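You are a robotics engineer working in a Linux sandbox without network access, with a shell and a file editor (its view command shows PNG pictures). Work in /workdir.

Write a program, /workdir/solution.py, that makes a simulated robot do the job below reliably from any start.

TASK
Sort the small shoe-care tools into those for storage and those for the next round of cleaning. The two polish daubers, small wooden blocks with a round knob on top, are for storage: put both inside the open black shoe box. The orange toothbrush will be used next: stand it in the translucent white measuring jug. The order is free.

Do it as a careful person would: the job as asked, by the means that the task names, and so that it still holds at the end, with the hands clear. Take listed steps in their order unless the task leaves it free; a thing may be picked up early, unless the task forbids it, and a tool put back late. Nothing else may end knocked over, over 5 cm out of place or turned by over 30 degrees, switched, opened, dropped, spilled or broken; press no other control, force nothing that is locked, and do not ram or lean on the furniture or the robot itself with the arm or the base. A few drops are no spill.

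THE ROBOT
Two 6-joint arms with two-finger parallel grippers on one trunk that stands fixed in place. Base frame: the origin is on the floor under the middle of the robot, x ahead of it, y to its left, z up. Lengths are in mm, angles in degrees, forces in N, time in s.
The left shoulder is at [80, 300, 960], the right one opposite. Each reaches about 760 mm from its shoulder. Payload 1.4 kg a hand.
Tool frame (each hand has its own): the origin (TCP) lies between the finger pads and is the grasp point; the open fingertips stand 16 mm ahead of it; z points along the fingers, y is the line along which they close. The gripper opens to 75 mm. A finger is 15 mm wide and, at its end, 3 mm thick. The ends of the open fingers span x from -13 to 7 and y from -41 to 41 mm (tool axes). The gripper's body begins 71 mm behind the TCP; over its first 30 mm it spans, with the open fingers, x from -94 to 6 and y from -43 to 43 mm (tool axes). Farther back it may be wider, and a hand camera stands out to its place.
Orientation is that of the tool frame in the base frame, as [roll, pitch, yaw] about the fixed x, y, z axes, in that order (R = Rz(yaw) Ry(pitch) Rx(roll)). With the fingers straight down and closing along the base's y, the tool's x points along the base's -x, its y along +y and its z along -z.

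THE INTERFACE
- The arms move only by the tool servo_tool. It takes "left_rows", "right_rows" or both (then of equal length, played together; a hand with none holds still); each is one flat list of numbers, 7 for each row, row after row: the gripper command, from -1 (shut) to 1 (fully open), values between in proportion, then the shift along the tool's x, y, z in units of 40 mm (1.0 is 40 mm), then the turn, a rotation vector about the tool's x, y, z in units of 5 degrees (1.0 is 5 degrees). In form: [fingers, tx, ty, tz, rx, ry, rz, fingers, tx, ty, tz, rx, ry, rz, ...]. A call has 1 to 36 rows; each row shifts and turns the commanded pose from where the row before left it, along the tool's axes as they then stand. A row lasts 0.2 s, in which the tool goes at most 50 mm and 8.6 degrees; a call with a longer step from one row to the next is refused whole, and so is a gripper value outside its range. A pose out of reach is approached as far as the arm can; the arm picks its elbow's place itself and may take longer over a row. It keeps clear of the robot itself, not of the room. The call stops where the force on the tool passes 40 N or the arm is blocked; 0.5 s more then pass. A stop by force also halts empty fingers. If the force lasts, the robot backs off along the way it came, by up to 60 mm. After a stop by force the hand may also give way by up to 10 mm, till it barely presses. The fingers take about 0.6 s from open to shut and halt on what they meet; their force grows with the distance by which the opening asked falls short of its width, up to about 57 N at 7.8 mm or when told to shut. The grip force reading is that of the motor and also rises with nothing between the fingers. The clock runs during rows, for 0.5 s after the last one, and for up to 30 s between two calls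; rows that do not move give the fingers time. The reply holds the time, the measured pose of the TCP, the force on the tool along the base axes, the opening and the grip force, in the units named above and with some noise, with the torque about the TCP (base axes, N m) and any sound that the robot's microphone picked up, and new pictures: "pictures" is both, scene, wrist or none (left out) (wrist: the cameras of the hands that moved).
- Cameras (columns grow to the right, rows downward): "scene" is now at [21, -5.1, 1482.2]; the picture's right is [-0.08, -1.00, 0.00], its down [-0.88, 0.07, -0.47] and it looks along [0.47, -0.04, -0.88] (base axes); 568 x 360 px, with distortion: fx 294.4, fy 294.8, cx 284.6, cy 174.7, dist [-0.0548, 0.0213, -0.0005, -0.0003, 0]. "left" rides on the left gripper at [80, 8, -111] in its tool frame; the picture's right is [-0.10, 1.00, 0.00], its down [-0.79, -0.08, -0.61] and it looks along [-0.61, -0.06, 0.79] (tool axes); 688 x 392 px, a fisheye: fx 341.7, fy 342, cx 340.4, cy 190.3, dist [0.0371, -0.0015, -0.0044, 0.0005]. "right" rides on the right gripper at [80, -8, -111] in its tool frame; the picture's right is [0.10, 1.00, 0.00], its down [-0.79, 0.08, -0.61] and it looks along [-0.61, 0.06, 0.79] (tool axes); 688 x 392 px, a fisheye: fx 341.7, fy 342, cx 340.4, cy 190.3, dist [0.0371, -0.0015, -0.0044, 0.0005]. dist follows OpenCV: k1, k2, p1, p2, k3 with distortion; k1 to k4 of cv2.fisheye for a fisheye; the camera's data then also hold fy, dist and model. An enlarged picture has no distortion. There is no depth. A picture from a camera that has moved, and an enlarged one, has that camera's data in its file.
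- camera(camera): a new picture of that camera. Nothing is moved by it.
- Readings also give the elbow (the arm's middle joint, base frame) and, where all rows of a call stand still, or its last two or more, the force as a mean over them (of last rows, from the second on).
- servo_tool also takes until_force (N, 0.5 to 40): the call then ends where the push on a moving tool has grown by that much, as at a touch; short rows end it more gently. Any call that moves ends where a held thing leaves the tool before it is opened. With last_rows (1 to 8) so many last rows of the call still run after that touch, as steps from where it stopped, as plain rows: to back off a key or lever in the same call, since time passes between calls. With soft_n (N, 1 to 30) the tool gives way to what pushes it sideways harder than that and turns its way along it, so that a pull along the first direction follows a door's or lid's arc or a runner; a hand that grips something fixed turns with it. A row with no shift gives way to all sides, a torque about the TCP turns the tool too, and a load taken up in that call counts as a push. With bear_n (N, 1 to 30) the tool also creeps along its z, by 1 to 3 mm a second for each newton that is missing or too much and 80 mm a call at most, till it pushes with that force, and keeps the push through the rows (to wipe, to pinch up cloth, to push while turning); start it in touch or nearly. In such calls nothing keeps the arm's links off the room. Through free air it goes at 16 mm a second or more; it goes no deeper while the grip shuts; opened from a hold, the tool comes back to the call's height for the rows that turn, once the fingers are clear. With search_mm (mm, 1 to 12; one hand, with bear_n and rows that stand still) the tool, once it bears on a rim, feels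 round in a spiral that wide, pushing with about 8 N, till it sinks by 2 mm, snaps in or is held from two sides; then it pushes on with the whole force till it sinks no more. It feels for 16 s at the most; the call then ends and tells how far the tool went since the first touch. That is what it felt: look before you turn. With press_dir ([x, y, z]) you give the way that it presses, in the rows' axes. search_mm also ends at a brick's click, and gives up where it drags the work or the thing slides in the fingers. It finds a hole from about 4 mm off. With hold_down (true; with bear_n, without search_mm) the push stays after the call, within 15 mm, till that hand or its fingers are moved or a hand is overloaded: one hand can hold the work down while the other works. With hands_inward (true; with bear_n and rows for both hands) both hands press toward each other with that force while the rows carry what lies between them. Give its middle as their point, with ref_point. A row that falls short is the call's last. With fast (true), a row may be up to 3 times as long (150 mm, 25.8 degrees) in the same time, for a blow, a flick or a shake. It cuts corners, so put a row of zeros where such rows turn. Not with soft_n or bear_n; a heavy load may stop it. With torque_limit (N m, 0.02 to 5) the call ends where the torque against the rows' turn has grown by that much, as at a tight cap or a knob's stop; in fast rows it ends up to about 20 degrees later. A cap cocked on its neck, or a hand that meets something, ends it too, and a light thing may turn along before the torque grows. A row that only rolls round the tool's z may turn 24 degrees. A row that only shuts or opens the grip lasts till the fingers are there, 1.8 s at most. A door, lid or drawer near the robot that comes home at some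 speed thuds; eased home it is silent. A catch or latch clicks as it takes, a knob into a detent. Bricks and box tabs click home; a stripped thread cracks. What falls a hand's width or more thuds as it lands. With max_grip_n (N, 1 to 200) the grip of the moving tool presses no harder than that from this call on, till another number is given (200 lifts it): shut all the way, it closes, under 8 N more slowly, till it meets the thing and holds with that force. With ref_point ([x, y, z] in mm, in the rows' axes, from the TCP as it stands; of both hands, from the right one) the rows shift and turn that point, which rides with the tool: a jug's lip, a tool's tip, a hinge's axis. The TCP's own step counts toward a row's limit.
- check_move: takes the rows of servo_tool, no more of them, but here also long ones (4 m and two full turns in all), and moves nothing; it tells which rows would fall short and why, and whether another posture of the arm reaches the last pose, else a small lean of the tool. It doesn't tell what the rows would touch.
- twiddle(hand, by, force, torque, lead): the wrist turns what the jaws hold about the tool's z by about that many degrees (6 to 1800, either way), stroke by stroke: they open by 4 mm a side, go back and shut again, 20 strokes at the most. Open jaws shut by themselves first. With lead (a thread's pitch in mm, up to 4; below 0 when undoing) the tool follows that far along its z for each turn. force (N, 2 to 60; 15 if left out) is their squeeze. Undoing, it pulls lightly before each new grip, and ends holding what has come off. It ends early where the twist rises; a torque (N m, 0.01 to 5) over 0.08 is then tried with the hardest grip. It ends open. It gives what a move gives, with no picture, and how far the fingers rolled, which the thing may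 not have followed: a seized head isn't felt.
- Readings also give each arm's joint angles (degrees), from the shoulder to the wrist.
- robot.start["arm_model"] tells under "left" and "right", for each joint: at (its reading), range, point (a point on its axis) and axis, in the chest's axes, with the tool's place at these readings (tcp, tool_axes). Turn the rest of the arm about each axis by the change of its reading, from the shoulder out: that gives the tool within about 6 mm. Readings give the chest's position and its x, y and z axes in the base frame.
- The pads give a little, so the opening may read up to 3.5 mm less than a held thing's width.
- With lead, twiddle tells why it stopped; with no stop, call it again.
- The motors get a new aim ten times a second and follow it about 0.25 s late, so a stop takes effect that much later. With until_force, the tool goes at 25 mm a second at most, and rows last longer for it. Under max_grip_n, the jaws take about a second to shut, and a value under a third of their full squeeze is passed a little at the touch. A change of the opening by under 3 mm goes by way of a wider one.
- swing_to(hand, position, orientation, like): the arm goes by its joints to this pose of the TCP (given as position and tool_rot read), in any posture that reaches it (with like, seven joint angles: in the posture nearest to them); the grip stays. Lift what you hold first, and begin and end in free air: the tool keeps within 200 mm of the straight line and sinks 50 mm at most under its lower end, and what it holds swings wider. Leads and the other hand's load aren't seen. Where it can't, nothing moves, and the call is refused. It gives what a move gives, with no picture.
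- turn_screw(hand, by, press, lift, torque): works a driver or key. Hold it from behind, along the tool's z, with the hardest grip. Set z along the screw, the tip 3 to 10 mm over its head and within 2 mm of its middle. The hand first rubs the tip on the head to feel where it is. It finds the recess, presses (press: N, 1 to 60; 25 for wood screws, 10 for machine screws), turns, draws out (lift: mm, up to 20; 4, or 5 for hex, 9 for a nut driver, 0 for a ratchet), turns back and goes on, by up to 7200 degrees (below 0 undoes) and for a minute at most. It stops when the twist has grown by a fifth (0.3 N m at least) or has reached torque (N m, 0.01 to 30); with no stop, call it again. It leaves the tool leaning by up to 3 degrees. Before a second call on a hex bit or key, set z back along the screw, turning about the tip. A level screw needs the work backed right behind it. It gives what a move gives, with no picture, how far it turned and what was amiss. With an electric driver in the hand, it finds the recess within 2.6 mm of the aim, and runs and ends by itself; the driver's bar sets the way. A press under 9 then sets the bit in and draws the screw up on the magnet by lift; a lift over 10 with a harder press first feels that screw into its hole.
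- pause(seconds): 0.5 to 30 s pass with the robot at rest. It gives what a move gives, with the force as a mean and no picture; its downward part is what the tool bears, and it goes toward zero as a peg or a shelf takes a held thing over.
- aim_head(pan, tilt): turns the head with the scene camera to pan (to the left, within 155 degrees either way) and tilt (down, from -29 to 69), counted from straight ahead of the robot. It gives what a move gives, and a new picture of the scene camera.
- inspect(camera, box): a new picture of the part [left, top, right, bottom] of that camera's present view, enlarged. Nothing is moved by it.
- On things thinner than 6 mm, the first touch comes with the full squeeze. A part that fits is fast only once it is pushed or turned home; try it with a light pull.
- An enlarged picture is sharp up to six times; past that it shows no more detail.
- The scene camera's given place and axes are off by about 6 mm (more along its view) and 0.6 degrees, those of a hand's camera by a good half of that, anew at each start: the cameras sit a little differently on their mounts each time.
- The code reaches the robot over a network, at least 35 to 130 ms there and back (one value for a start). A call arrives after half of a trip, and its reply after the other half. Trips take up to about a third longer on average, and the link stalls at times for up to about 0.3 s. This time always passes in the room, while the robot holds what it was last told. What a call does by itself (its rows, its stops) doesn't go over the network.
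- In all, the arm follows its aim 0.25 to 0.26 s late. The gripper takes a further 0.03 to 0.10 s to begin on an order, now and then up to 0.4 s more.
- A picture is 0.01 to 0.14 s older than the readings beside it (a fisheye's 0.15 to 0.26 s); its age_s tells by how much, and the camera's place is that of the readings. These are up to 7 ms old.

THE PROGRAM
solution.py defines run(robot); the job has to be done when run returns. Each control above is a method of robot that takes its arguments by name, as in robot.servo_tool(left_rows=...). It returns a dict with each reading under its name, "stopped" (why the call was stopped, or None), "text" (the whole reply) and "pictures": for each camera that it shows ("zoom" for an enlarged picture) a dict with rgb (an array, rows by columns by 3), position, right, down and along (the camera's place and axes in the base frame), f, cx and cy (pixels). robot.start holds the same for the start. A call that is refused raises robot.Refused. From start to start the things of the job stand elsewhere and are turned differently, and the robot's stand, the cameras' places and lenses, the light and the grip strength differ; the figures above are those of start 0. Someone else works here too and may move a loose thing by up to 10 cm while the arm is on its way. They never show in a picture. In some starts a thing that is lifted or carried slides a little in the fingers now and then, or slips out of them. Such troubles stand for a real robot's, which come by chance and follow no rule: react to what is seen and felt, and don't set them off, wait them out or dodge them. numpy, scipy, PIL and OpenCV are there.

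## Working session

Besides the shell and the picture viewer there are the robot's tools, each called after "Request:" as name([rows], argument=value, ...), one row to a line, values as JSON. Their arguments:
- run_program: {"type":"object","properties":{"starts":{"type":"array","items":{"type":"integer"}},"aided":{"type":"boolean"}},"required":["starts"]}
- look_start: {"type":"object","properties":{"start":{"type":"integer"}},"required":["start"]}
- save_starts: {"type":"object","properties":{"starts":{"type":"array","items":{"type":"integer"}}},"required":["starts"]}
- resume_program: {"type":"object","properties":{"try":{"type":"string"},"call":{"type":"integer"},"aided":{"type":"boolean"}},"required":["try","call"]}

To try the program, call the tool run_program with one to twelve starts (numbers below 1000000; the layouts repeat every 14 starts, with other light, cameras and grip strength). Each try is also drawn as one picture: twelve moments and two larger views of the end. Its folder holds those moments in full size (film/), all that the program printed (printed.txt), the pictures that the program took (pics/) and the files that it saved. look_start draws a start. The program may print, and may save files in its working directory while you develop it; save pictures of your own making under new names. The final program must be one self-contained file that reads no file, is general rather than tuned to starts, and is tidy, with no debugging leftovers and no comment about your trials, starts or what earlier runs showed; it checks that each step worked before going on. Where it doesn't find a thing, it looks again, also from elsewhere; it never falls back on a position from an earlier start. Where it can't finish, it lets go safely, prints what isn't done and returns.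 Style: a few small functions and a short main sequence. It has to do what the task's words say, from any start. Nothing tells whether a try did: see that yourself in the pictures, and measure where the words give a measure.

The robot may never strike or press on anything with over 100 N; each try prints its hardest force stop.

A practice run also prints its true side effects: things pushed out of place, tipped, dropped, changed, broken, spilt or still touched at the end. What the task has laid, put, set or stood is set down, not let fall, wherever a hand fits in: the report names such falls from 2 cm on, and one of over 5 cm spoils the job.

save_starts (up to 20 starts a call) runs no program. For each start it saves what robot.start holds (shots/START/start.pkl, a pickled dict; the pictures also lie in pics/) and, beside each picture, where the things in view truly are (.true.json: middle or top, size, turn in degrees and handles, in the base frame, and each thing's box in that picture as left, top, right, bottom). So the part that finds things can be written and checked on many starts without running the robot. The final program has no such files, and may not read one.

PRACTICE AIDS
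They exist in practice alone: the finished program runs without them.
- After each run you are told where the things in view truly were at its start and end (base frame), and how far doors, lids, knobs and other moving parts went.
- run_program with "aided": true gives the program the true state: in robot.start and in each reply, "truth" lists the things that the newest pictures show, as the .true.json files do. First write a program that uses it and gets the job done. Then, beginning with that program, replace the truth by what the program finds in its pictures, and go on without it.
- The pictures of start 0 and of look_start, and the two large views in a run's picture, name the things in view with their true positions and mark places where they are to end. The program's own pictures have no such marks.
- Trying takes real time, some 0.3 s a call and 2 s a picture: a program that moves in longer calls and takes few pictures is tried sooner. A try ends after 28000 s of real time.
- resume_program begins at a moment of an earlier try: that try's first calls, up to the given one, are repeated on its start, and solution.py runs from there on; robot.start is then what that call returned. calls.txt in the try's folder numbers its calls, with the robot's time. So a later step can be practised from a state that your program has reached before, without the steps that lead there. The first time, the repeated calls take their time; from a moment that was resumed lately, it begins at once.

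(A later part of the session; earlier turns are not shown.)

View /workdir/runs/009_start101/film.png

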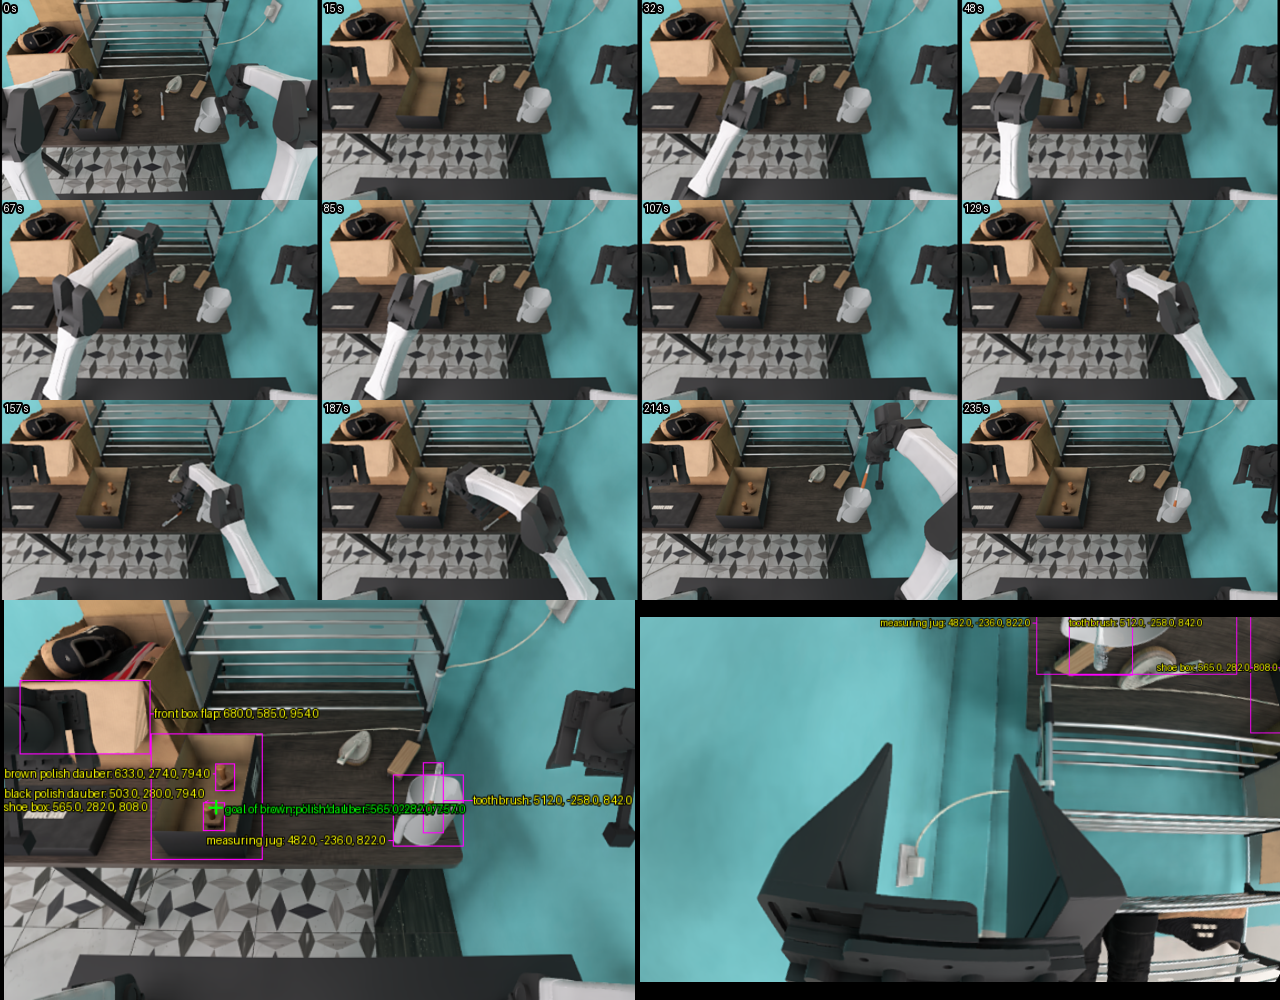

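Request:
run_program(starts=[102,103,104,105,106,107,108,109,110,111,112,113])

```text
start 102: the program ran to its end; ended at 177 s after 87 calls; force stops 0; side effects: none; picture: runs/010_start102/film.png
truly, at the start (base frame, mm): black polish dauber middle [471.0, 78.0, 790.0], turned 126.0 degrees; shoe box middle [473.0, 325.0, 808.0], turned -94.0 degrees; brown polish dauber middle [637.0, 167.0, 790.0], turned -88.0 degrees; toothbrush middle [470.0, -29.0, 758.0], turned 153.0 degrees; measuring jug middle [470.0, -252.0, 822.0], turned 13.0 degrees; front box flap middle [680.0, 535.0, 954.0], turned to 0.1 degrees (shut -245.0, open 0.0); box lid middle [510.0, 670.0, 768.0], turned -90.0 degrees; wooden shoe brush middle [715.0, -285.0, 767.0], turned -32.0 degrees
truly, at the end (base frame, mm): black polish dauber middle [471.0, 287.0, 794.0], turned -52.0 degrees; shoe box middle [473.0, 325.0, 808.0], turned -94.0 degrees; brown polish dauber middle [476.0, 360.0, 794.0], turned -30.0 degrees; toothbrush middle [466.0, -245.0, 839.0], turned 60.0 degrees; measuring jug middle [470.0, -252.0, 822.0], turned 13.0 degrees; front box flap middle [680.0, 535.0, 954.0], turned to 0.1 degrees (shut -245.0, open 0.0)
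truly, parts that move: front box flap turns from -245 (shut) to 0 (open) degrees: 0.1 at the start, 0.1 to 0.1 on the way, 0.1 at the end; scrubber handle turns from 0 (shut) to 80 (open) degrees: 14.9 at the start, 14.9 to 14.9 on the way, 14.9 at the end; right box flap turns from -255 (shut) to 0 (open) degrees: 0.1 at the start, 0.1 to 0.1 on the way, 0.1 at the end
S too[472, -42]/153:0.93 dau[473, 67]/128:0.89 dau[639, 156]/89:0.88 B J 0
 M l dau -> box Q21 tilt 33
  sight [4, 11, 4] 0.91
  sight [0, 0, 0] 0.91
  lower True dz 4 gap 23.8
S too[473, -43]/153:0.93 dau[473, 67]/-50:0.87 B 0.79 J 0
 M l dau -> box Q27 tilt 0
  sight [-2, 7, -3] 0.98
  lower True dz -5 gap 23.4
S too[473, -43]/153:0.93 B 0.78 0.73 J 0
 M r too -> jug Q25 tilt 24
  sight [10, -6, -4] 0.82
  sight [-1, 0, 0] 0.77
  lower True dz -18 gap 7.6
S B 0.79 0.76 J 1
Done: both daubers are in the box and the toothbrush stands in the jug.

start 103: the program ran to its end; ended at 247 s after 129 calls; force stops 0; side effects: none; picture: runs/010_start103/film.png
truly, at the start (base frame, mm): black polish dauber middle [534.0, 20.0, 790.0], turned -6.0 degrees; shoe box middle [592.0, 226.0, 808.0], turned -6.0 degrees; brown polish dauber middle [695.0, 71.0, 790.0], turned 52.0 degrees; toothbrush middle [516.0, -33.0, 758.0], turned 6.0 degrees; measuring jug middle [566.0, -191.0, 822.0], turned 65.0 degrees; wooden shoe brush middle [765.0, -285.0, 767.0], turned -32.0 degrees; front box flap middle [730.0, 535.0, 954.0], turned to 0.1 degrees (shut -245.0, open 0.0); scrubber handle middle [761.0, -121.0, 803.0], turned to 14.9 degrees (shut 0.0, open 80.0); box lid middle [560.0, 670.0, 768.0], turned -90.0 degrees
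truly, at the end (base frame, mm): black polish dauber middle [564.0, 241.0, 794.0], turned -96.0 degrees; shoe box middle [592.0, 226.0, 808.0], turned -6.0 degrees; brown polish dauber middle [654.0, 198.0, 794.0], turned 2.0 degrees; toothbrush middle [565.0, -191.0, 839.0], turned 64.0 degrees; measuring jug middle [566.0, -191.0, 822.0], turned 66.0 degrees; front box flap middle [730.0, 535.0, 954.0], turned to 0.1 degrees (shut -245.0, open 0.0)
truly, parts that move: front box flap turns from -245 (shut) to 0 (open) degrees: 0.1 at the start, 0.1 to 0.1 on the way, 0.1 at the end; scrubber handle turns from 0 (shut) to 80 (open) degrees: 14.9 at the start, 14.9 to 14.9 on the way, 14.9 at the end; right box flap turns from -255 (shut) to 0 (open) degrees: 0.1 at the start, 0.1 to 0.1 on the way, 0.1 at the end
S too[513, -29]/5:0.87 dau[530, 24]/-5:0.85 dau[691, 74]/45:0.90 B J 0
 M l dau -> box Q27 tilt 21
  sight [11, -17, 5] 0.87
  sight [0, 1, 0] 0.83
  lower True dz 4 gap 23.8
S too[513, -29]/5:0.86 dau[691, 74]/45:0.90 B 0.75 J 0
 M r too -> [554, -80] Q12 tilt 36
  sight [6, -13, -1] 0.88
  sight [3, -1, -2] 0.88
  lower True dz 4 gap 6.5
S too[478, -20]/137:0.81 dau[691, 74]/45:0.91 B 0.74 J 0
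 M r too -> jug Q20 tilt 21
  sight [12, -1, -4] 0.54
  sight [2, -2, -11] 0.59
  lower True dz -10 gap 7.9
  lookout [563, -186, 822] ('right', [511, -200, 1025])
S dau[691, 74]/45:0.92 B 0.76 J 1
 M l dau -> box Q11 tilt 66
  sight [8, -11, 13] 0.90
  sight [-1, 2, 0] 0.92
  lower True dz 14 gap 24.5
  lookout [563, -186, 822] ('right', [511, -200, 1025])
S B 0.81 0.81 J 1
Done: both daubers are in the box and the toothbrush stands in the jug.

start 104: the program ran to its end; ended at 296 s after 142 calls; force stops 0; side effects: none; picture: runs/010_start104/film.png
truly, at the start (base frame, mm): black polish dauber middle [444.0, 24.0, 790.0], turned -87.0 degrees; shoe box middle [567.0, 227.0, 808.0], turned 89.0 degrees; brown polish dauber middle [651.0, 26.0, 790.0], turned 21.0 degrees; toothbrush middle [560.0, -90.0, 758.0], turned -19.0 degrees; measuring jug middle [521.0, -251.0, 822.0], turned 33.0 degrees; wooden shoe brush middle [715.0, -335.0, 767.0], turned -32.0 degrees; front box flap middle [680.0, 485.0, 954.0], turned to 0.1 degrees (shut -245.0, open 0.0); scrubber handle middle [711.0, -171.0, 803.0], turned to 14.9 degrees (shut 0.0, open 80.0); box lid middle [510.0, 620.0, 768.0], turned -90.0 degrees; white scrubber middle [778.0, -205.0, 778.0], turned -27.0 degrees; scrubber pad middle [771.0, -201.0, 759.0]
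truly, at the end (base frame, mm): black polish dauber middle [567.0, 245.0, 794.0], turned 92.0 degrees; shoe box middle [567.0, 227.0, 808.0], turned 89.0 degrees; brown polish dauber middle [568.0, 182.0, 794.0], turned -41.0 degrees; toothbrush middle [523.0, -245.0, 841.0], turned 52.0 degrees; measuring jug middle [521.0, -251.0, 822.0], turned 33.0 degrees; front box flap middle [680.0, 485.0, 954.0], turned to 0.1 degrees (shut -245.0, open 0.0); box lid middle [510.0, 620.0, 768.0], turned -90.0 degrees
truly, parts that move: front box flap turns from -245 (shut) to 0 (open) degrees: 0.1 at the start, 0.1 to 0.1 on the way, 0.1 at the end; scrubber handle turns from 0 (shut) to 80 (open) degrees: 14.9 at the start, 14.9 to 14.9 on the way, 14.9 at the end; right box flap turns from -255 (shut) to 0 (open) degrees: 0.1 at the start, 0.1 to 0.1 on the way, 0.1 at the end
S too[568, -84]/-19:0.88 dau[658, 33]/20:0.91 dau[451, 29]/91:0.77 B J 0
 M l dau -> box Q27 tilt 3
  sight [0, -10, 5] 0.96
  lower True dz -1 gap 23.8
S too[568, -84]/-19:0.87 dau[657, 33]/23:0.90 B 0.68 J 0
 M r too -> [534, -100] Q18 tilt 12
  sight [-6, -8, -8] 0.93
  sight [5, -3, 0] 0.94
  lower True dz -1 gap 14.0
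S too[478, -37]/141:0.92 dau[657, 33]/23:0.88 B 0.69 J 0
 M r too -> jug Q25 tilt 24
  sight [-6, -4, -4] 0.89
  lower True dz -2 gap 7.8
S dau[657, 33]/23:0.88 B 0.68 J 1
 M r dau -> [563, -20] Q14 tilt 63
  sight [-2, 1, 3] 0.37
  take False gap 61.6
S dau[657, 33]/21:0.91 B 0.67 J 1
 M r dau -> [543, -40] Q8 tilt 60
  sight [-2, 1, 2] 0.50
  lower True dz 2 gap 23.0
S dau[553, -32]/-2:0.90 B 0.72 J 1
 M l dau -> box Q26 tilt 30
  sight [-4, -13, 6] 0.95
  sight [-1, -1, 0] 0.95
  lower True dz 3 gap 23.8
S B 0.79 0.75 J 1
Done: both daubers are in the box and the toothbrush stands in the jug.

start 105: the program ran to its end; ended at 135 s after 76 calls; force stops 1, the hardest at 40 N; side effects: none; picture: runs/010_start105/film.png
truly, at the start (base frame, mm): black polish dauber middle [624.0, -47.0, 790.0], turned -54.0 degrees; shoe box middle [610.0, 240.0, 808.0], turned -90.0 degrees; brown polish dauber middle [683.0, 44.0, 790.0], turned 102.0 degrees; toothbrush middle [526.0, -87.0, 758.0], turned -73.0 degrees; measuring jug middle [581.0, -378.0, 822.0], turned -21.0 degrees; box lid middle [610.0, 620.0, 768.0], turned -90.0 degrees; wooden shoe brush middle [815.0, -335.0, 767.0], turned -32.0 degrees; front box flap middle [780.0, 485.0, 954.0], turned to 0.1 degrees (shut -245.0, open 0.0); scrubber handle middle [811.0, -171.0, 803.0], turned to 14.9 degrees (shut 0.0, open 80.0)
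truly, at the end (base frame, mm): black polish dauber middle [635.0, 166.0, 794.0], turned -92.0 degrees; shoe box middle [610.0, 240.0, 808.0], turned -90.0 degrees; brown polish dauber middle [683.0, 44.0, 790.0], turned 102.0 degrees; toothbrush middle [646.0, -333.0, 758.0], turned 141.0 degrees; measuring jug middle [581.0, -378.0, 822.0], turned -21.0 degrees
truly, parts that move: front box flap turns from -245 (shut) to 0 (open) degrees: 0.1 at the start, 0.1 to 0.1 on the way, 0.1 at the end; scrubber handle turns from 0 (shut) to 80 (open) degrees: 14.9 at the start, 14.9 to 14.9 on the way, 14.9 at the end; right box flap turns from -255 (shut) to 0 (open) degrees: 0.1 at the start, 0.1 to 0.1 on the way, 0.1 at the end
S too[518, -90]/-73:0.93 dau[617, -50]/126:0.88 dau[676, 40]/101:0.88 B J 0
 M l dau -> box Q24 tilt 48
  sight [11, 6, -14] 0.95
  sight [5, -3, 0] 0.95
  lower True dz -8 gap 23.3
S too[519, -91]/-73:0.92 dauL[709, 42]/4:0.89 B 0.64 J 0
 M r too -> jug Q24 tilt 24
  sight [9, 9, -4] 0.93
  sight [3, 2, 0] 0.92
   stop: right stopped in row 3 (right hand): the force on the tool passed  [574, -142, 782] gap 36.1
  take False gap 36.1
S too[527, -88]/-66:0.92 dauL[709, 42]/4:0.88 B 0.71 J 0
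 M r too -> jug Q17 tilt 18
  sight [11, 9, -2] 0.91
  sight [0, 2, -4] 0.93
   stop: right stopped in row 12 (right hand): the held thing left the tool [590, -345, 1053] gap 0.0
  bring False gap 0.0
S too[640, -338]/141:0.87 dauL[709, 42]/4:0.87 B 0.71 J 0
Not done: 1 of 2 daubers seen in the box, the toothbrush not seen in the jug, 2 of the tools still on the table.

start 106: the program ran to its end; ended at 261 s after 136 calls; force stops 0; side effects: none; picture: runs/010_start106/film.png
truly, at the start (base frame, mm): black polish dauber middle [644.0, -36.0, 790.0], turned 156.0 degrees; shoe box middle [512.0, 261.0, 808.0], turned -91.0 degrees; brown polish dauber middle [664.0, 31.0, 790.0], turned 67.0 degrees; toothbrush middle [512.0, -102.0, 758.0], turned 26.0 degrees; measuring jug middle [518.0, -357.0, 822.0], turned -43.0 degrees; box lid middle [560.0, 620.0, 768.0], turned -90.0 degrees; front box flap middle [730.0, 485.0, 954.0], turned to 0.1 degrees (shut -245.0, open 0.0); wooden shoe brush middle [765.0, -335.0, 767.0], turned -32.0 degrees; scrubber handle middle [761.0, -171.0, 803.0], turned to 14.9 degrees (shut 0.0, open 80.0)
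truly, at the end (base frame, mm): black polish dauber middle [506.0, 158.0, 794.0], turned 56.0 degrees; shoe box middle [512.0, 261.0, 808.0], turned -91.0 degrees; brown polish dauber middle [531.0, 351.0, 794.0], turned 121.0 degrees; toothbrush middle [522.0, -352.0, 839.0], turned -19.0 degrees; measuring jug middle [518.0, -357.0, 822.0], turned -43.0 degrees; front box flap middle [730.0, 485.0, 954.0], turned to 0.1 degrees (shut -245.0, open 0.0)
truly, parts that move: front box flap turns from -245 (shut) to 0 (open) degrees: 0.1 at the start, 0.1 to 0.1 on the way, 0.1 at the end; scrubber handle turns from 0 (shut) to 80 (open) degrees: 14.9 at the start, 14.9 to 14.9 on the way, 14.9 at the end; right box flap turns from -255 (shut) to 0 (open) degrees: 0.1 at the start, 0.1 to 0.1 on the way, 0.1 at the end
S too[511, -107]/26:0.90 dau[661, 25]/66:0.93 dau[641, -41]/158:0.91 B J 0
 M l dau -> box Q15 tilt 45
  sight [15, -4, 14] 0.92
  sight [5, 2, 2] 0.93
  take False gap 58.0
S too[511, -107]/26:0.90 dau[660, 26]/66:0.93 dau[641, -41]/158:0.89 B J 0
 M l dau -> box Q20 tilt 63
  sight [7, -2, 21] 0.73
  sight [4, 2, -1] 0.88
  lower True dz 3 gap 23.0
S too[511, -107]/26:0.90 dau[660, 26]/66:0.92 B 0.77 J 0
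 M l dau -> box Q20 tilt 57
  sight [9, -1, 18] 0.87
  sight [6, 2, -2] 0.90
  lower True dz 8 gap 23.2
S too[511, -107]/26:0.90 B 0.82 0.72 J 0
 M r too -> [589, -240] Q25 tilt 8
  sight [0, -8, -7] 0.90
  lower True dz -4 gap 11.7
S too[541, -158]/120:0.94 B 0.82 0.71 J 0
 M r too -> jug Q25 tilt 24
  sight [11, -6, -1] 0.85
  sight [2, 0, 4] 0.84
  lower True dz -19 gap 7.6
S B 0.79 0.70 J 1
Done: both daubers are in the box and the toothbrush stands in the jug.

start 107: the program ran to its end; ended at 240 s after 121 calls; force stops 0; side effects: none; picture: runs/010_start107/film.png
truly, at the start (base frame, mm): black polish dauber middle [571.0, -10.0, 790.0], turned -91.0 degrees; shoe box middle [530.0, 310.0, 808.0], turned -76.0 degrees; brown polish dauber middle [646.0, 7.0, 790.0], turned 162.0 degrees; toothbrush middle [518.0, 19.0, 758.0], turned -91.0 degrees; measuring jug middle [524.0, -312.0, 822.0], turned -83.0 degrees; wooden shoe brush middle [715.0, -285.0, 767.0], turned -32.0 degrees; scrubber handle middle [711.0, -121.0, 803.0], turned to 14.9 degrees (shut 0.0, open 80.0); front box flap middle [680.0, 535.0, 954.0], turned to 0.1 degrees (shut -245.0, open 0.0); box lid middle [510.0, 670.0, 768.0], turned -90.0 degrees; white scrubber middle [778.0, -155.0, 778.0], turned -27.0 degrees; scrubber pad middle [771.0, -151.0, 759.0]; charging lead plug middle [795.0, 331.0, 753.0], turned 165.0 degrees
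truly, at the end (base frame, mm): black polish dauber middle [524.0, 359.0, 794.0], turned 44.0 degrees; shoe box middle [530.0, 310.0, 808.0], turned -76.0 degrees; brown polish dauber middle [555.0, 265.0, 794.0], turned 101.0 degrees; toothbrush middle [539.0, -302.0, 840.0], turned -7.0 degrees; measuring jug middle [524.0, -312.0, 822.0], turned -83.0 degrees; front box flap middle [680.0, 535.0, 954.0], turned to 0.1 degrees (shut -245.0, open 0.0)
truly, parts that move: scrubber handle turns from 0 (shut) to 80 (open) degrees: 14.9 at the start, 14.9 to 14.9 on the way, 14.9 at the end; front box flap turns from -245 (shut) to 0 (open) degrees: 0.1 at the start, 0.1 to 0.1 on the way, 0.1 at the end; right box flap turns from -255 (shut) to 0 (open) degrees: 0.1 at the start, 0.1 to 0.1 on the way, 0.1 at the end
S too[520, 21]/-91:0.92 dau[647, 9]/-13:0.86 dau[574, -8]/89:0.91 B J 0
 M l dau -> box Q20 tilt 45
  sight [0, -3, -10] 0.98
  lower True dz -5 gap 23.8
S too[520, 21]/-91:0.92 dau[573, -8]/89:0.90 B 0.82 J 0
 M l dau -> box Q26 tilt 30
  sight [-5, -1, -6] 0.97
  lower True dz -4 gap 23.5
S too[520, 21]/-91:0.92 B 0.82 0.80 J 0
 M r too -> jug Q23 tilt 24
  sight [-23, 8, 5] 0.18
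  take False gap 36.0
S too[494, -66]/-91:0.92 B 0.79 0.77 J 0
 M r too -> [483, 93] Q25 tilt 36
  sight [-3, 15, -2] 0.81
  sight [-1, 4, 0] 0.76
  lower True dz 3 gap 11.4
S too[483, -24]/-92:0.93 B 0.83 0.80 J 0
 M r too -> jug Q21 tilt 20
  sight [-4, 0, -4] 0.88
  lower True dz 1 gap 8.5
S B 0.80 0.78 J 1
Done: both daubers are in the box and the toothbrush stands in the jug.

start 108: the program ran to its end; ended at 328 s after 167 calls; force stops 0; side effects: none; picture: runs/010_start108/film.png
truly, at the start (base frame, mm): black polish dauber middle [579.0, 125.0, 790.0], turned -84.0 degrees; shoe box middle [560.0, 340.0, 808.0], turned -90.0 degrees; brown polish dauber middle [701.0, 137.0, 790.0], turned -11.0 degrees; toothbrush middle [561.0, 41.0, 758.0], turned -1.0 degrees; measuring jug middle [640.0, -79.0, 822.0], turned 3.0 degrees; wooden shoe brush middle [765.0, -235.0, 767.0], turned -32.0 degrees; scrubber handle middle [761.0, -71.0, 803.0], turned to 14.9 degrees (shut 0.0, open 80.0); front box flap middle [730.0, 585.0, 954.0], turned to 0.1 degrees (shut -245.0, open 0.0)
truly, at the end (base frame, mm): black polish dauber middle [577.0, 376.0, 794.0], turned -45.0 degrees; shoe box middle [560.0, 340.0, 808.0], turned -90.0 degrees; brown polish dauber middle [587.0, 261.0, 794.0], turned -107.0 degrees; toothbrush middle [643.0, -84.0, 840.0], turned 11.0 degrees; measuring jug middle [640.0, -80.0, 822.0], turned 5.0 degrees; front box flap middle [730.0, 585.0, 954.0], turned to 0.1 degrees (shut -245.0, open 0.0)
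truly, parts that move: scrubber handle turns from 0 (shut) to 80 (open) degrees: 14.9 at the start, 14.9 to 14.9 on the way, 14.9 at the end; front box flap turns from -245 (shut) to 0 (open) degrees: 0.1 at the start, 0.1 to 0.1 on the way, 0.1 at the end; right box flap turns from -255 (shut) to 0 (open) degrees: 0.1 at the start, 0.1 to 0.1 on the way, 0.1 at the end
S too[573, 29]/-1:0.90 dau[591, 114]/96:0.91 dau[714, 126]/-9:0.93 B J 0
 M l dau -> box Q23 tilt 57
  sight [-11, 9, 2] 0.75
  sight [0, 0, 3] 0.75
  lower True dz 1 gap 23.0
S too[573, 29]/-1:0.90 dau[714, 126]/-9:0.85 B 0.77 J 0
 M l too -> [483, 11] Q23 tilt 40
  sight [4, 2, -2] 0.92
  lower True dz 7 gap 9.4
S too[513, -64]/-79:0.94 dau[714, 126]/-9:0.92 B 0.76 J 0
 M r too -> [495, 33] Q25 tilt 28
  sight [-20, 44, -16] 0.80
  take False gap 36.0
S too[513, -64]/-79:0.94 dau[714, 126]/-9:0.91 B 0.75 J 0
 M r too -> [499, 33] Q24 tilt 9
  sight [-13, 30, -16] 0.93
  sight [0, 0, 4] 0.91
  lower True dz 2 gap 13.4
S too[507, -94]/-90:0.95 dau[714, 126]/-9:0.90 B 0.78 J 0
 M r too -> jug Q25 tilt 24
  sight [-12, 13, -5] 0.93
  sight [0, 1, 0] 0.93
  lower True dz 1 gap 8.5
S dau[714, 126]/-9:0.89 B 0.76 J 1
 M l dau -> box Q9 tilt 66
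  sight [-9, 9, 9] 0.73
  sight [-1, 2, 2] 0.88
  lower True dz 10 gap 22.6
S B 0.77 0.78 J 1
Done: both daubers are in the box and the toothbrush stands in the jug.

start 109: the program ran to its end; ended at 176 s after 91 calls; force stops 0; side effects: none; picture: runs/010_start109/film.png
truly, at the start (base frame, mm): black polish dauber middle [566.0, 12.0, 790.0], turned -155.0 degrees; shoe box middle [557.0, 267.0, 808.0], turned 67.0 degrees; brown polish dauber middle [649.0, -25.0, 790.0], turned -19.0 degrees; toothbrush middle [628.0, -101.0, 758.0], turned -166.0 degrees; measuring jug middle [558.0, -351.0, 822.0], turned -123.0 degrees; box lid middle [560.0, 620.0, 768.0], turned -90.0 degrees; front box flap middle [730.0, 485.0, 954.0], turned to 0.1 degrees (shut -245.0, open 0.0); wooden shoe brush middle [765.0, -335.0, 767.0], turned -32.0 degrees; scrubber handle middle [761.0, -171.0, 803.0], turned to 14.9 degrees (shut 0.0, open 80.0); white scrubber middle [828.0, -205.0, 778.0], turned -27.0 degrees
truly, at the end (base frame, mm): black polish dauber middle [533.0, 217.0, 794.0], turned -97.0 degrees; shoe box middle [557.0, 267.0, 808.0], turned 67.0 degrees; brown polish dauber middle [579.0, 330.0, 794.0], turned 36.0 degrees; toothbrush middle [566.0, -343.0, 835.0], turned -75.0 degrees; measuring jug middle [558.0, -350.0, 822.0], turned -123.0 degrees; front box flap middle [730.0, 485.0, 954.0], turned to 0.1 degrees (shut -245.0, open 0.0)
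truly, parts that move: front box flap turns from -245 (shut) to 0 (open) degrees: 0.1 at the start, 0.1 to 0.1 on the way, 0.1 at the end; scrubber handle turns from 0 (shut) to 80 (open) degrees: 14.9 at the start, 14.9 to 14.9 on the way, 14.9 at the end; right box flap turns from -255 (shut) to 0 (open) degrees: 0.1 at the start, 0.1 to 0.1 on the way, 0.1 at the end
S too[643, -81]/-165:0.94 dau[577, 31]/21:0.89 dau[662, -5]/162:0.91 B J 0
 M l dau -> box Q20 tilt 54
  sight [0, -31, 10] 0.91
  sight [0, 3, -1] 0.64
  lower True dz 9 gap 22.4
S too[643, -81]/-165:0.94 dau[577, 31]/24:0.91 B 0.77 J 0
 M l dau -> box Q26 tilt 30
  sight [3, -27, -1] 0.94
  sight [0, -1, 0] 0.95
  lower True dz -8 gap 22.3
S too[643, -81]/-165:0.94 B 0.77 0.76 J 0
 M r too -> jug Q15 tilt 48
  sight [10, -13, 4] 0.66
  sight [8, 0, -2] 0.73
  lower True dz -13 gap 9.5
  lookout [573, -332, 822] ('right', [519, -332, 1025])
S B 0.79 0.77 J 1
Done: both daubers are in the box and the toothbrush stands in the jug.

start 110: the program ran to its end; ended at 161 s after 84 calls; force stops 0; side effects: none; picture: runs/010_start110/film.png
truly, at the start (base frame, mm): black polish dauber middle [617.0, 48.0, 790.0], turned -61.0 degrees; shoe box middle [593.0, 306.0, 808.0], turned 91.0 degrees; brown polish dauber middle [685.0, 73.0, 790.0], turned -152.0 degrees; toothbrush middle [711.0, -47.0, 758.0], turned -173.0 degrees; measuring jug middle [521.0, -281.0, 822.0], turned 166.0 degrees; wooden shoe brush middle [765.0, -285.0, 767.0], turned -32.0 degrees; front box flap middle [730.0, 535.0, 954.0], turned to 0.1 degrees (shut -245.0, open 0.0); scrubber handle middle [761.0, -121.0, 803.0], turned to 14.9 degrees (shut 0.0, open 80.0); box lid middle [560.0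, 670.0, 768.0], turned -90.0 degrees
truly, at the end (base frame, mm): black polish dauber middle [570.0, 299.0, 794.0], turned -48.0 degrees; shoe box middle [593.0, 306.0, 808.0], turned 91.0 degrees; brown polish dauber middle [594.0, 374.0, 794.0], turned -85.0 degrees; toothbrush middle [544.0, -303.0, 841.0], turned -62.0 degrees; measuring jug middle [521.0, -281.0, 822.0], turned 166.0 degrees; front box flap middle [730.0, 535.0, 954.0], turned to 0.1 degrees (shut -245.0, open 0.0)
truly, parts that move: front box flap turns from -245 (shut) to 0 (open) degrees: 0.1 at the start, 0.1 to 0.1 on the way, 0.1 at the end; scrubber handle turns from 0 (shut) to 80 (open) degrees: 14.9 at the start, 14.9 to 14.9 on the way, 14.9 at the end; right box flap turns from -255 (shut) to 0 (open) degrees: 0.1 at the start, 0.1 to 0.1 on the way, 0.1 at the end
S too[708, -52]/-173:0.91 dau[615, 43]/121:0.74 dau[681, 67]/27:0.88 B J 0
 M l dau -> box Q23 tilt 33
  sight [6, -2, 3] 0.90
  lower True dz 1 gap 23.3
S too[708, -52]/-173:0.91 dau[681, 67]/24:0.91 B 0.78 J 0
 M l dau -> box Q19 tilt 63
  sight [6, 1, 9] 0.95
  lower True dz 5 gap 23.7
S too[708, -52]/-173:0.91 B 0.79 0.78 J 0
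 M r too -> jug Q15 tilt 48
  sight [2, 3, -4] 0.71
  lower True dz -4 gap 6.3
S B 0.79 0.78 J 1
Done: both daubers are in the box and the toothbrush stands in the jug.

start 111: the program ran to its end; ended at 172 s after 90 calls; force stops 0; side effects: none; picture: runs/010_start111/film.png
truly, at the start (base frame, mm): black polish dauber middle [510.0, -3.0, 790.0], turned 157.0 degrees; shoe box middle [503.0, 263.0, 808.0], turned 1.0 degrees; brown polish dauber middle [648.0, 49.0, 790.0], turned -53.0 degrees; toothbrush middle [510.0, -155.0, 758.0], turned -180.0 degrees; measuring jug middle [470.0, -372.0, 822.0], turned 96.0 degrees; front box flap middle [680.0, 485.0, 954.0], turned to 0.1 degrees (shut -245.0, open 0.0); box lid middle [510.0, 620.0, 768.0], turned -90.0 degrees; charging lead plug middle [795.0, 281.0, 753.0], turned 165.0 degrees; wooden shoe brush middle [715.0, -335.0, 767.0], turned -32.0 degrees; scrubber handle middle [711.0, -171.0, 803.0], turned to 14.9 degrees (shut 0.0, open 80.0)
truly, at the end (base frame, mm): black polish dauber middle [509.0, 287.0, 794.0], turned 134.0 degrees; shoe box middle [503.0, 263.0, 808.0], turned 1.0 degrees; brown polish dauber middle [569.0, 262.0, 794.0], turned -45.0 degrees; toothbrush middle [478.0, -380.0, 836.0], turned 102.0 degrees; measuring jug middle [470.0, -372.0, 822.0], turned 96.0 degrees; front box flap middle [680.0, 485.0, 954.0], turned to 0.1 degrees (shut -245.0, open 0.0); box lid middle [510.0, 620.0, 768.0], turned -90.0 degrees
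truly, parts that move: front box flap turns from -245 (shut) to 0 (open) degrees: 0.1 at the start, 0.1 to 0.1 on the way, 0.1 at the end; scrubber handle turns from 0 (shut) to 80 (open) degrees: 14.9 at the start, 14.9 to 14.9 on the way, 14.9 at the end; right box flap turns from -255 (shut) to 0 (open) degrees: 0.1 at the start, 0.1 to 0.1 on the way, 0.1 at the end
S too[522, -162]/-179:0.95 dau[520, -7]/158:0.90 dau[660, 46]/128:0.95 B J 0
 M l dau -> box Q25 tilt 48
  sight [-7, 0, -2] 0.97
  lower True dz -4 gap 23.4
S too[521, -162]/-179:0.94 dau[520, -7]/158:0.93 B 0.82 J 0
 M l dau -> box Q26 tilt 27
  sight [-9, -1, -3] 0.96
  lower True dz -2 gap 23.4
S too[521, -162]/-179:0.94 B 0.82 0.80 J 0
 M r too -> jug Q15 tilt 48
  sight [-7, 12, 1] 0.75
  sight [-2, 0, 1] 0.59
  lower True dz -9 gap 6.8
  lookout [482, -386, 822] ('right', [447, -377, 1029])
S B 0.81 0.78 J 1
Done: both daubers are in the box and the toothbrush stands in the jug.

start 112: the program ran to its end; ended at 229 s after 117 calls; force stops 0; side effects: none; picture: runs/010_start112/film.png
truly, at the start (base frame, mm): black polish dauber middle [464.0, -1.0, 790.0], turned -83.0 degrees; shoe box middle [584.0, 243.0, 808.0], turned -79.0 degrees; brown polish dauber middle [686.0, 21.0, 790.0], turned 33.0 degrees; toothbrush middle [518.0, -98.0, 758.0], turned 29.0 degrees; measuring jug middle [553.0, -283.0, 822.0], turned 172.0 degrees; box lid middle [560.0, 620.0, 768.0], turned -90.0 degrees; wooden shoe brush middle [765.0, -335.0, 767.0], turned -32.0 degrees; front box flap middle [730.0, 485.0, 954.0], turned to 0.1 degrees (shut -245.0, open 0.0); scrubber handle middle [761.0, -171.0, 803.0], turned to 14.9 degrees (shut 0.0, open 80.0)
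truly, at the end (base frame, mm): black polish dauber middle [579.0, 227.0, 794.0], turned -18.0 degrees; shoe box middle [584.0, 243.0, 808.0], turned -79.0 degrees; brown polish dauber middle [614.0, 146.0, 794.0], turned -47.0 degrees; toothbrush middle [588.0, -291.0, 838.0], turned -1.0 degrees; measuring jug middle [553.0, -283.0, 822.0], turned 173.0 degrees; front box flap middle [730.0, 485.0, 954.0], turned to 0.1 degrees (shut -245.0, open 0.0)
truly, parts that move: front box flap turns from -245 (shut) to 0 (open) degrees: 0.1 at the start, 0.1 to 0.1 on the way, 0.1 at the end; scrubber handle turns from 0 (shut) to 80 (open) degrees: 14.9 at the start, 14.9 to 14.9 on the way, 14.9 at the end; right box flap turns from -255 (shut) to 0 (open) degrees: 0.1 at the start, 0.1 to 0.1 on the way, 0.1 at the end
S too[531, -104]/28:0.92 dau[701, 15]/31:0.93 dau[478, -6]/95:0.87 B J 0
 M l dau -> box Q27 tilt 18
  sight [-8, 2, -4] 0.86
  lower True dz -3 gap 23.4
S too[531, -104]/28:0.92 dau[701, 15]/31:0.93 B 0.67 J 0
 M l dau -> box Q14 tilt 66
  sight [-5, 9, 1] 0.93
  lower True dz -4 gap 22.5
S too[531, -104]/28:0.92 B 0.80 0.74 J 0
 M r too -> [579, -131] Q20 tilt 12
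  sight [-10, 5, -9] 0.90
  sight [1, 1, 1] 0.92
  lower True dz -1 gap 11.1
S too[538, -72]/129:0.94 B 0.76 0.68 J 0
 M r too -> jug Q20 tilt 21
  sight [-6, 10, 1] 0.86
  sight [0, 1, 0] 0.83
  lower True dz -6 gap 7.8
S B 0.77 0.67 J 1
Done: both daubers are in the box and the toothbrush stands in the jug.

start 113: the program ran to its end; ended at 167 s after 88 calls; force stops 0; side effects: none; picture: runs/010_start113/film.png
truly, at the start (base frame, mm): black polish dauber middle [475.0, 112.0, 790.0], turned -171.0 degrees; shoe box middle [528.0, 371.0, 808.0], turned 80.0 degrees; brown polish dauber middle [626.0, 121.0, 790.0], turned -107.0 degrees; toothbrush middle [528.0, -21.0, 758.0], turned -174.0 degrees; measuring jug middle [540.0, -249.0, 822.0], turned 179.0 degrees; wooden shoe brush middle [765.0, -235.0, 767.0], turned -32.0 degrees; scrubber handle middle [761.0, -71.0, 803.0], turned to 14.9 degrees (shut 0.0, open 80.0); front box flap middle [730.0, 585.0, 954.0], turned to 0.1 degrees (shut -245.0, open 0.0)
truly, at the end (base frame, mm): black polish dauber middle [535.0, 354.0, 794.0], turned -132.0 degrees; shoe box middle [528.0, 371.0, 808.0], turned 80.0 degrees; brown polish dauber middle [544.0, 407.0, 794.0], turned -55.0 degrees; toothbrush middle [568.0, -263.0, 841.0], turned -53.0 degrees; measuring jug middle [541.0, -249.0, 822.0], turned 179.0 degrees
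truly, parts that move: scrubber handle turns from 0 (shut) to 80 (open) degrees: 14.9 at the start, 14.9 to 14.9 on the way, 14.9 at the end; front box flap turns from -245 (shut) to 0 (open) degrees: 0.1 at the start, 0.1 to 0.1 on the way, 0.1 at the end; right box flap turns from -255 (shut) to 0 (open) degrees: 0.1 at the start, 0.1 to 0.1 on the way, 0.1 at the end
S too[536, -23]/-174:0.93 dau[632, 119]/72:0.89 dau[482, 110]/11:0.82 B J 0
 M l dau -> box Q25 tilt 48
  sight [3, 7, 0] 0.82
  lower True dz 0 gap 22.8
S too[536, -23]/-174:0.93 dau[482, 110]/11:0.87 B 0.76 J 0
 M l dau -> box Q27 tilt 0
  sight [-11, -2, -6] 0.96
  sight [-1, -6, -3] 0.99
  lower True dz -8 gap 22.8
S too[536, -23]/-174:0.93 B 0.77 0.73 J 0
 M r too -> jug Q15 tilt 48
  sight [-9, 11, 9] 0.65
  sight [-6, 0, 1] 0.67
  lower True dz 1 gap 6.7
S B 0.76 0.74 J 1
Done: both daubers are in the box and the toothbrush stands in the jug.
```

View /workdir/runs/010_start105/film.png

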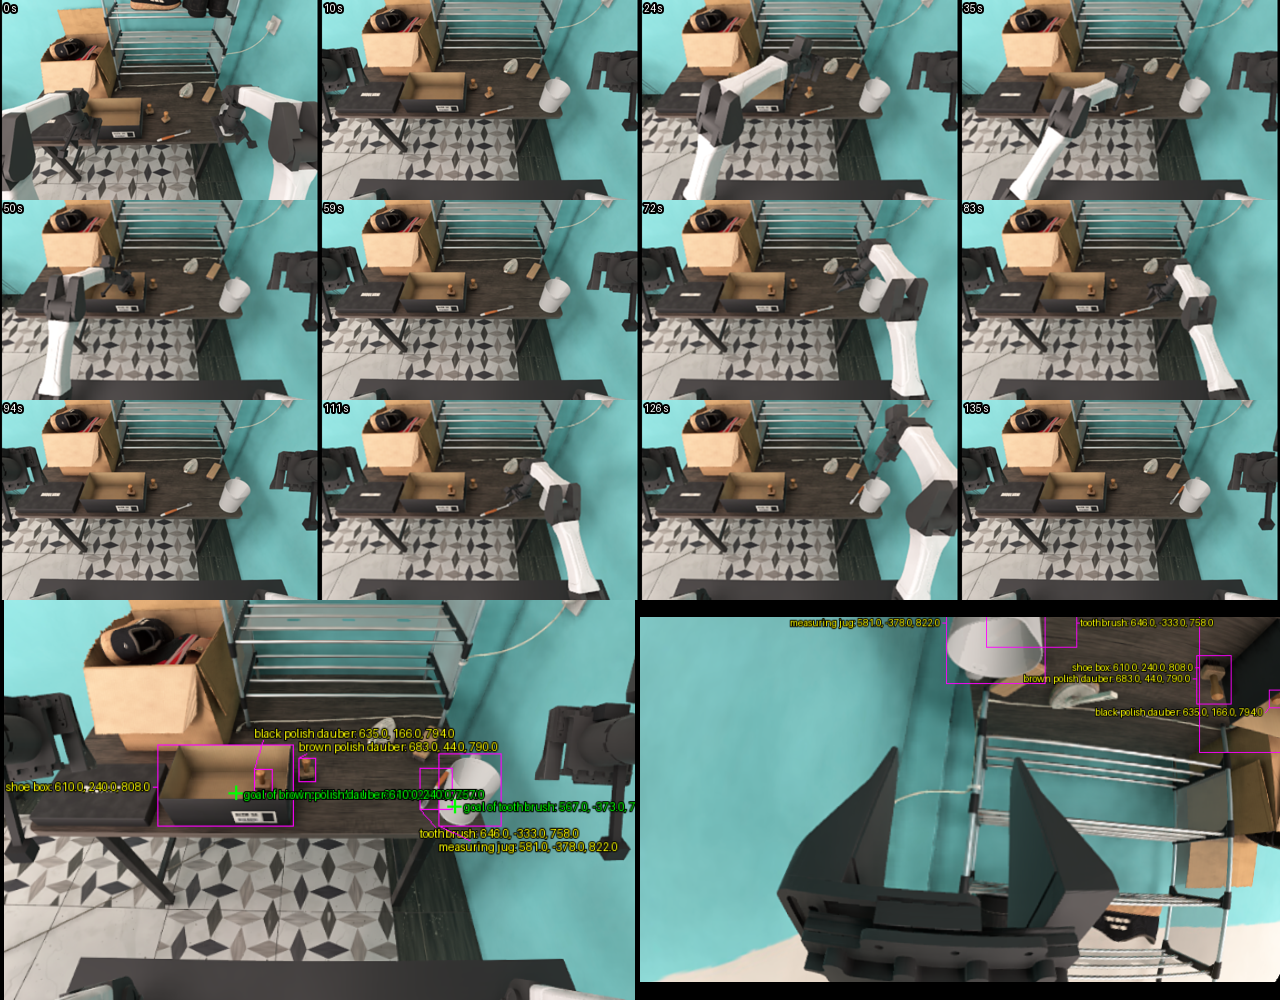

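```bash
cd /workdir/runs/010_start105 && cat trace.txt | cut -c1-200 && ls pics
```

```text
  play left 8 {} ok t 2.2 at [394, 297, 996] gap 75.0 F [0.8, 0.4, -2.8]
  play left 9 {} ok t 4.6 at [368, 380, 1124] gap 75.0 F [2.5, 0.0, 1.2]
  play right 8 {} ok t 6.8 at [399, -299, 988] gap 75.0 F [1.5, -1.3, -3.0]
  play right 9 {} ok t 9.1 at [369, -380, 1125] gap 75.0 F [3.5, 0.5, 5.2]
survey sho[608, 237]/89:0.74 mea[573, -381]/-20:0.96 too[518, -90]/-73:0.93 dau[617, -50]/126:0.88 dau[676, 40]/101:0.88 inbox injug 0 edge 486.0 7.2s
 M l dau -> box Q24 tilt 48
  play left 18 {} ok t 23.6 at [579, -28, 964] gap 70.0 F [-10.5, 7.8, -2.9]
  play left 7 {} ok t 25.6 at [583, -31, 854] gap 70.0 F [-5.3, 3.7, 2.1]
  play left 2 {} ok t 26.5 at [582, -28, 849] gap 70.0 F [-1.9, -0.1, -0.6]
  sight [11, 6, -14] 0.95
  play left 4 {} ok t 28.5 at [591, -27, 827] gap 70.0 F [-4.3, 2.2, 0.6]
  play left 2 {} ok t 29.6 at [597, -27, 830] gap 70.0 F [-9.1, 5.6, 0.8]
  sight [5, -3, 0] 0.95
  play left 2 {} ok t 31.2 at [602, -29, 829] gap 70.0 F [-10.5, 5.7, 0.6]
  play left 6 {} ok t 32.9 at [631, -46, 801] gap 70.0 F [-3.7, 2.4, 1.4]
  play left 1 {} ok t 34.1 at [632, -46, 801] gap 23.3 F [-3.2, 2.2, 0.9]
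  play left 2 {} ok t 35.1 at [632, -46, 801] gap 23.3 F [-4.7, 2.5, 0.3]
  play left 9 {} ok t 37.4 at [628, -42, 922] gap 23.3 F [1.6, -1.5, -0.9]
  take True gap 23.3
  play left 9 {} ok t 39.8 at [620, 167, 964] gap 23.3 F [1.9, -0.1, -1.4]
  bring True gap 23.3
  aim True [628, 162, 753]
  play left 10 {} ok t 44.1 at [631, 163, 849] gap 23.3 F [1.3, 0.7, 1.4]
  play left 3 {} ok t 45.3 at [628, 163, 836] gap 23.3 F [-4.3, 0.2, 1.6]
  play left 20 {'bear_n': 3} ok t 49.9 at [633, 161, 807] gap 23.3 F [-1.7, 1.5, 4.1]
  lower True dz -8 gap 23.3
  play left 1 {} ok t 51.0 at [629, 162, 795] gap 67.1 F [-0.6, 0.2, 1.2]
  play left 2 {} ok t 52.0 at [629, 162, 795] gap 67.1 F [-1.0, 0.0, 1.1]
  play left 10 {} ok t 54.5 at [628, 161, 923] gap 67.1 F [8.0, 0.1, 0.7]
  play left 15 {} ok t 58.1 at [371, 379, 1126] gap 67.1 F [0.5, 0.7, -0.5]
survey sho[608, 237]/89:0.64 mea[573, -381]/-22:0.96 too[519, -91]/-73:0.92 dauL[709, 42]/4:0.89 inbox dau[635, 164]/45:0.64 injug 0 edge 482.0 5.9s
 M r too -> jug Q24 tilt 24
  play right 15 {} ok t 71.5 at [542, -164, 932] gap 36.1 F [-0.1, 0.1, -0.7]
  play right 7 {} ok t 73.5 at [536, -154, 821] gap 36.1 F [-13.6, -0.3, 0.6]
  play right 2 {} ok t 74.5 at [539, -157, 817] gap 36.1 F [2.6, -1.0, 0.1]
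  sight [9, 9, -4] 0.93
  play right 3 {} ok t 76.5 at [545, -149, 802] gap 36.1 F [-6.5, -0.5, -0.8]
  play right 2 {} ok t 77.4 at [546, -146, 800] gap 36.1 F [-8.5, -0.6, -0.4]
  play right 2 {} ok t 78.4 at [547, -147, 801] gap 36.1 F [11.9, -0.3, -2.2]
  play right 2 {} ok t 79.3 at [546, -146, 803] gap 36.1 F [12.0, 0.4, -2.1]
  sight [3, 2, 0] 0.92
  play right 2 {} ok t 81.6 at [556, -146, 806] gap 36.1 F [12.2, 0.9, -2.5]
  play right 2 {} ok t 82.7 at [561, -144, 812] gap 36.1 F [-12.7, -0.4, -0.7]
  play right 3 {} STOP stopped in row 3 (right hand): the force on the tool passed its limit at 40 N (the readings are from after the stop); the commanded pose is now the measured one t 84.5 at [574, 
  take False gap 36.1
  play right 1 {} ok t 85.5 at [570, -143, 785] gap 56.1 F [9.1, 0.6, -2.8]
  play right 2 {} ok t 86.4 at [570, -143, 786] gap 56.1 F [10.1, 0.6, -2.1]
  play right 10 {} ok t 89.0 at [570, -142, 936] gap 56.1 F [-2.8, 0.8, -1.4]
  play right 15 {} ok t 92.6 at [370, -381, 1125] gap 56.1 F [1.1, -1.1, 0.3]
survey sho[605, 236]/88:0.70 mea[573, -381]/-22:0.96 too[527, -88]/-66:0.92 dauL[709, 42]/4:0.88 inbox dau[636, 165]/0:0.71 injug 0 edge 482.0 5.6s
 M r too -> jug Q17 tilt 18
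  play right 14 {} ok t 105.5 at [544, -157, 931] gap 36.1 F [-6.2, -1.2, -0.4]
  play right 2 {} ok t 106.5 at [544, -151, 928] gap 36.1 F [-7.4, -1.3, -1.4]
  play right 7 {} ok t 108.4 at [545, -144, 825] gap 36.1 F [7.8, 0.0, 0.9]
  play right 2 {} ok t 109.4 at [544, -146, 820] gap 36.1 F [1.2, -0.6, 1.5]
  sight [11, 9, -2] 0.91
  play right 3 {} ok t 111.3 at [555, -138, 808] gap 36.1 F [-11.2, -1.5, 0.2]
  sight [0, 2, -4] 0.93
  play right 2 {} ok t 113.1 at [555, -135, 806] gap 36.1 F [3.8, -1.1, 0.0]
  play right 5 {} ok t 114.6 at [555, -120, 774] gap 36.1 F [-2.6, -1.0, 1.5]
  play right 20 {'bear_n': 3} ok t 119.2 at [556, -120, 771] gap 36.1 F [-3.0, -1.5, 6.1]
  play right 1 {} ok t 120.1 at [550, -124, 769] gap 8.4 F [4.5, -2.2, 6.4]
  play right 2 {} ok t 121.1 at [550, -124, 769] gap 8.4 F [3.7, -0.8, 5.8]
  play right 9 {} ok t 123.5 at [556, -119, 879] gap 8.4 F [12.1, 1.4, -0.2]
  take True gap 8.4
  play right 13 {} STOP stopped in row 12 (right hand): the held thing left the tool; the commanded pose is now the measured one t 126.4 at [590, -345, 1053] gap 0.0 F [-8.0, -1.2, -4.9]
  bring False gap 0.0
  play right 1 {} ok t 127.6 at [590, -344, 1054] gap 56.1 F [-6.4, -0.6, -3.6]
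  play right 2 {} ok t 128.5 at [590, -344, 1054] gap 56.1 F [-5.3, -1.5, -4.0]
  play right 9 {} ok t 130.9 at [374, -378, 1117] gap 56.1 F [3.8, 0.1, 1.2]
survey sho[605, 236]/88:0.70 mea[573, -381]/-22:0.94 too[640, -338]/141:0.87 dauL[709, 42]/4:0.87 inbox dau[636, 165]/0:0.71 injug 0 edge 486.0 4.2s
000_left.json
000_left.png
000_right.json
000_right.png
000_scene.json
000_scene.png
006_scene.json
006_scene.png
007_zoom.json
007_zoom.png
008_zoom.json
008_zoom.png
009_zoom.json
009_zoom.png
011_zoom.json
011_zoom.png
016_left.json
016_left.png
020_left.json
020_left.png
028_scene.json
028_scene.png
029_zoom.json
029_zoom.png
039_scene.json
039_scene.png
040_zoom.json
040_zoom.png
041_zoom.json
041_zoom.png
042_zoom.json
042_zoom.png
047_right.json
047_right.png
053_right.json
053_right.png
063_scene.json
063_scene.png
064_zoom.json
064_zoom.png
065_zoom.json
065_zoom.png
066_zoom.json
066_zoom.png
072_right.json
072_right.png
075_right.json
075_right.png
088_scene.json
088_scene.png
089_zoom.json
089_zoom.png
090_zoom.json
090_zoom.png
091_zoom.json
091_zoom.png
```

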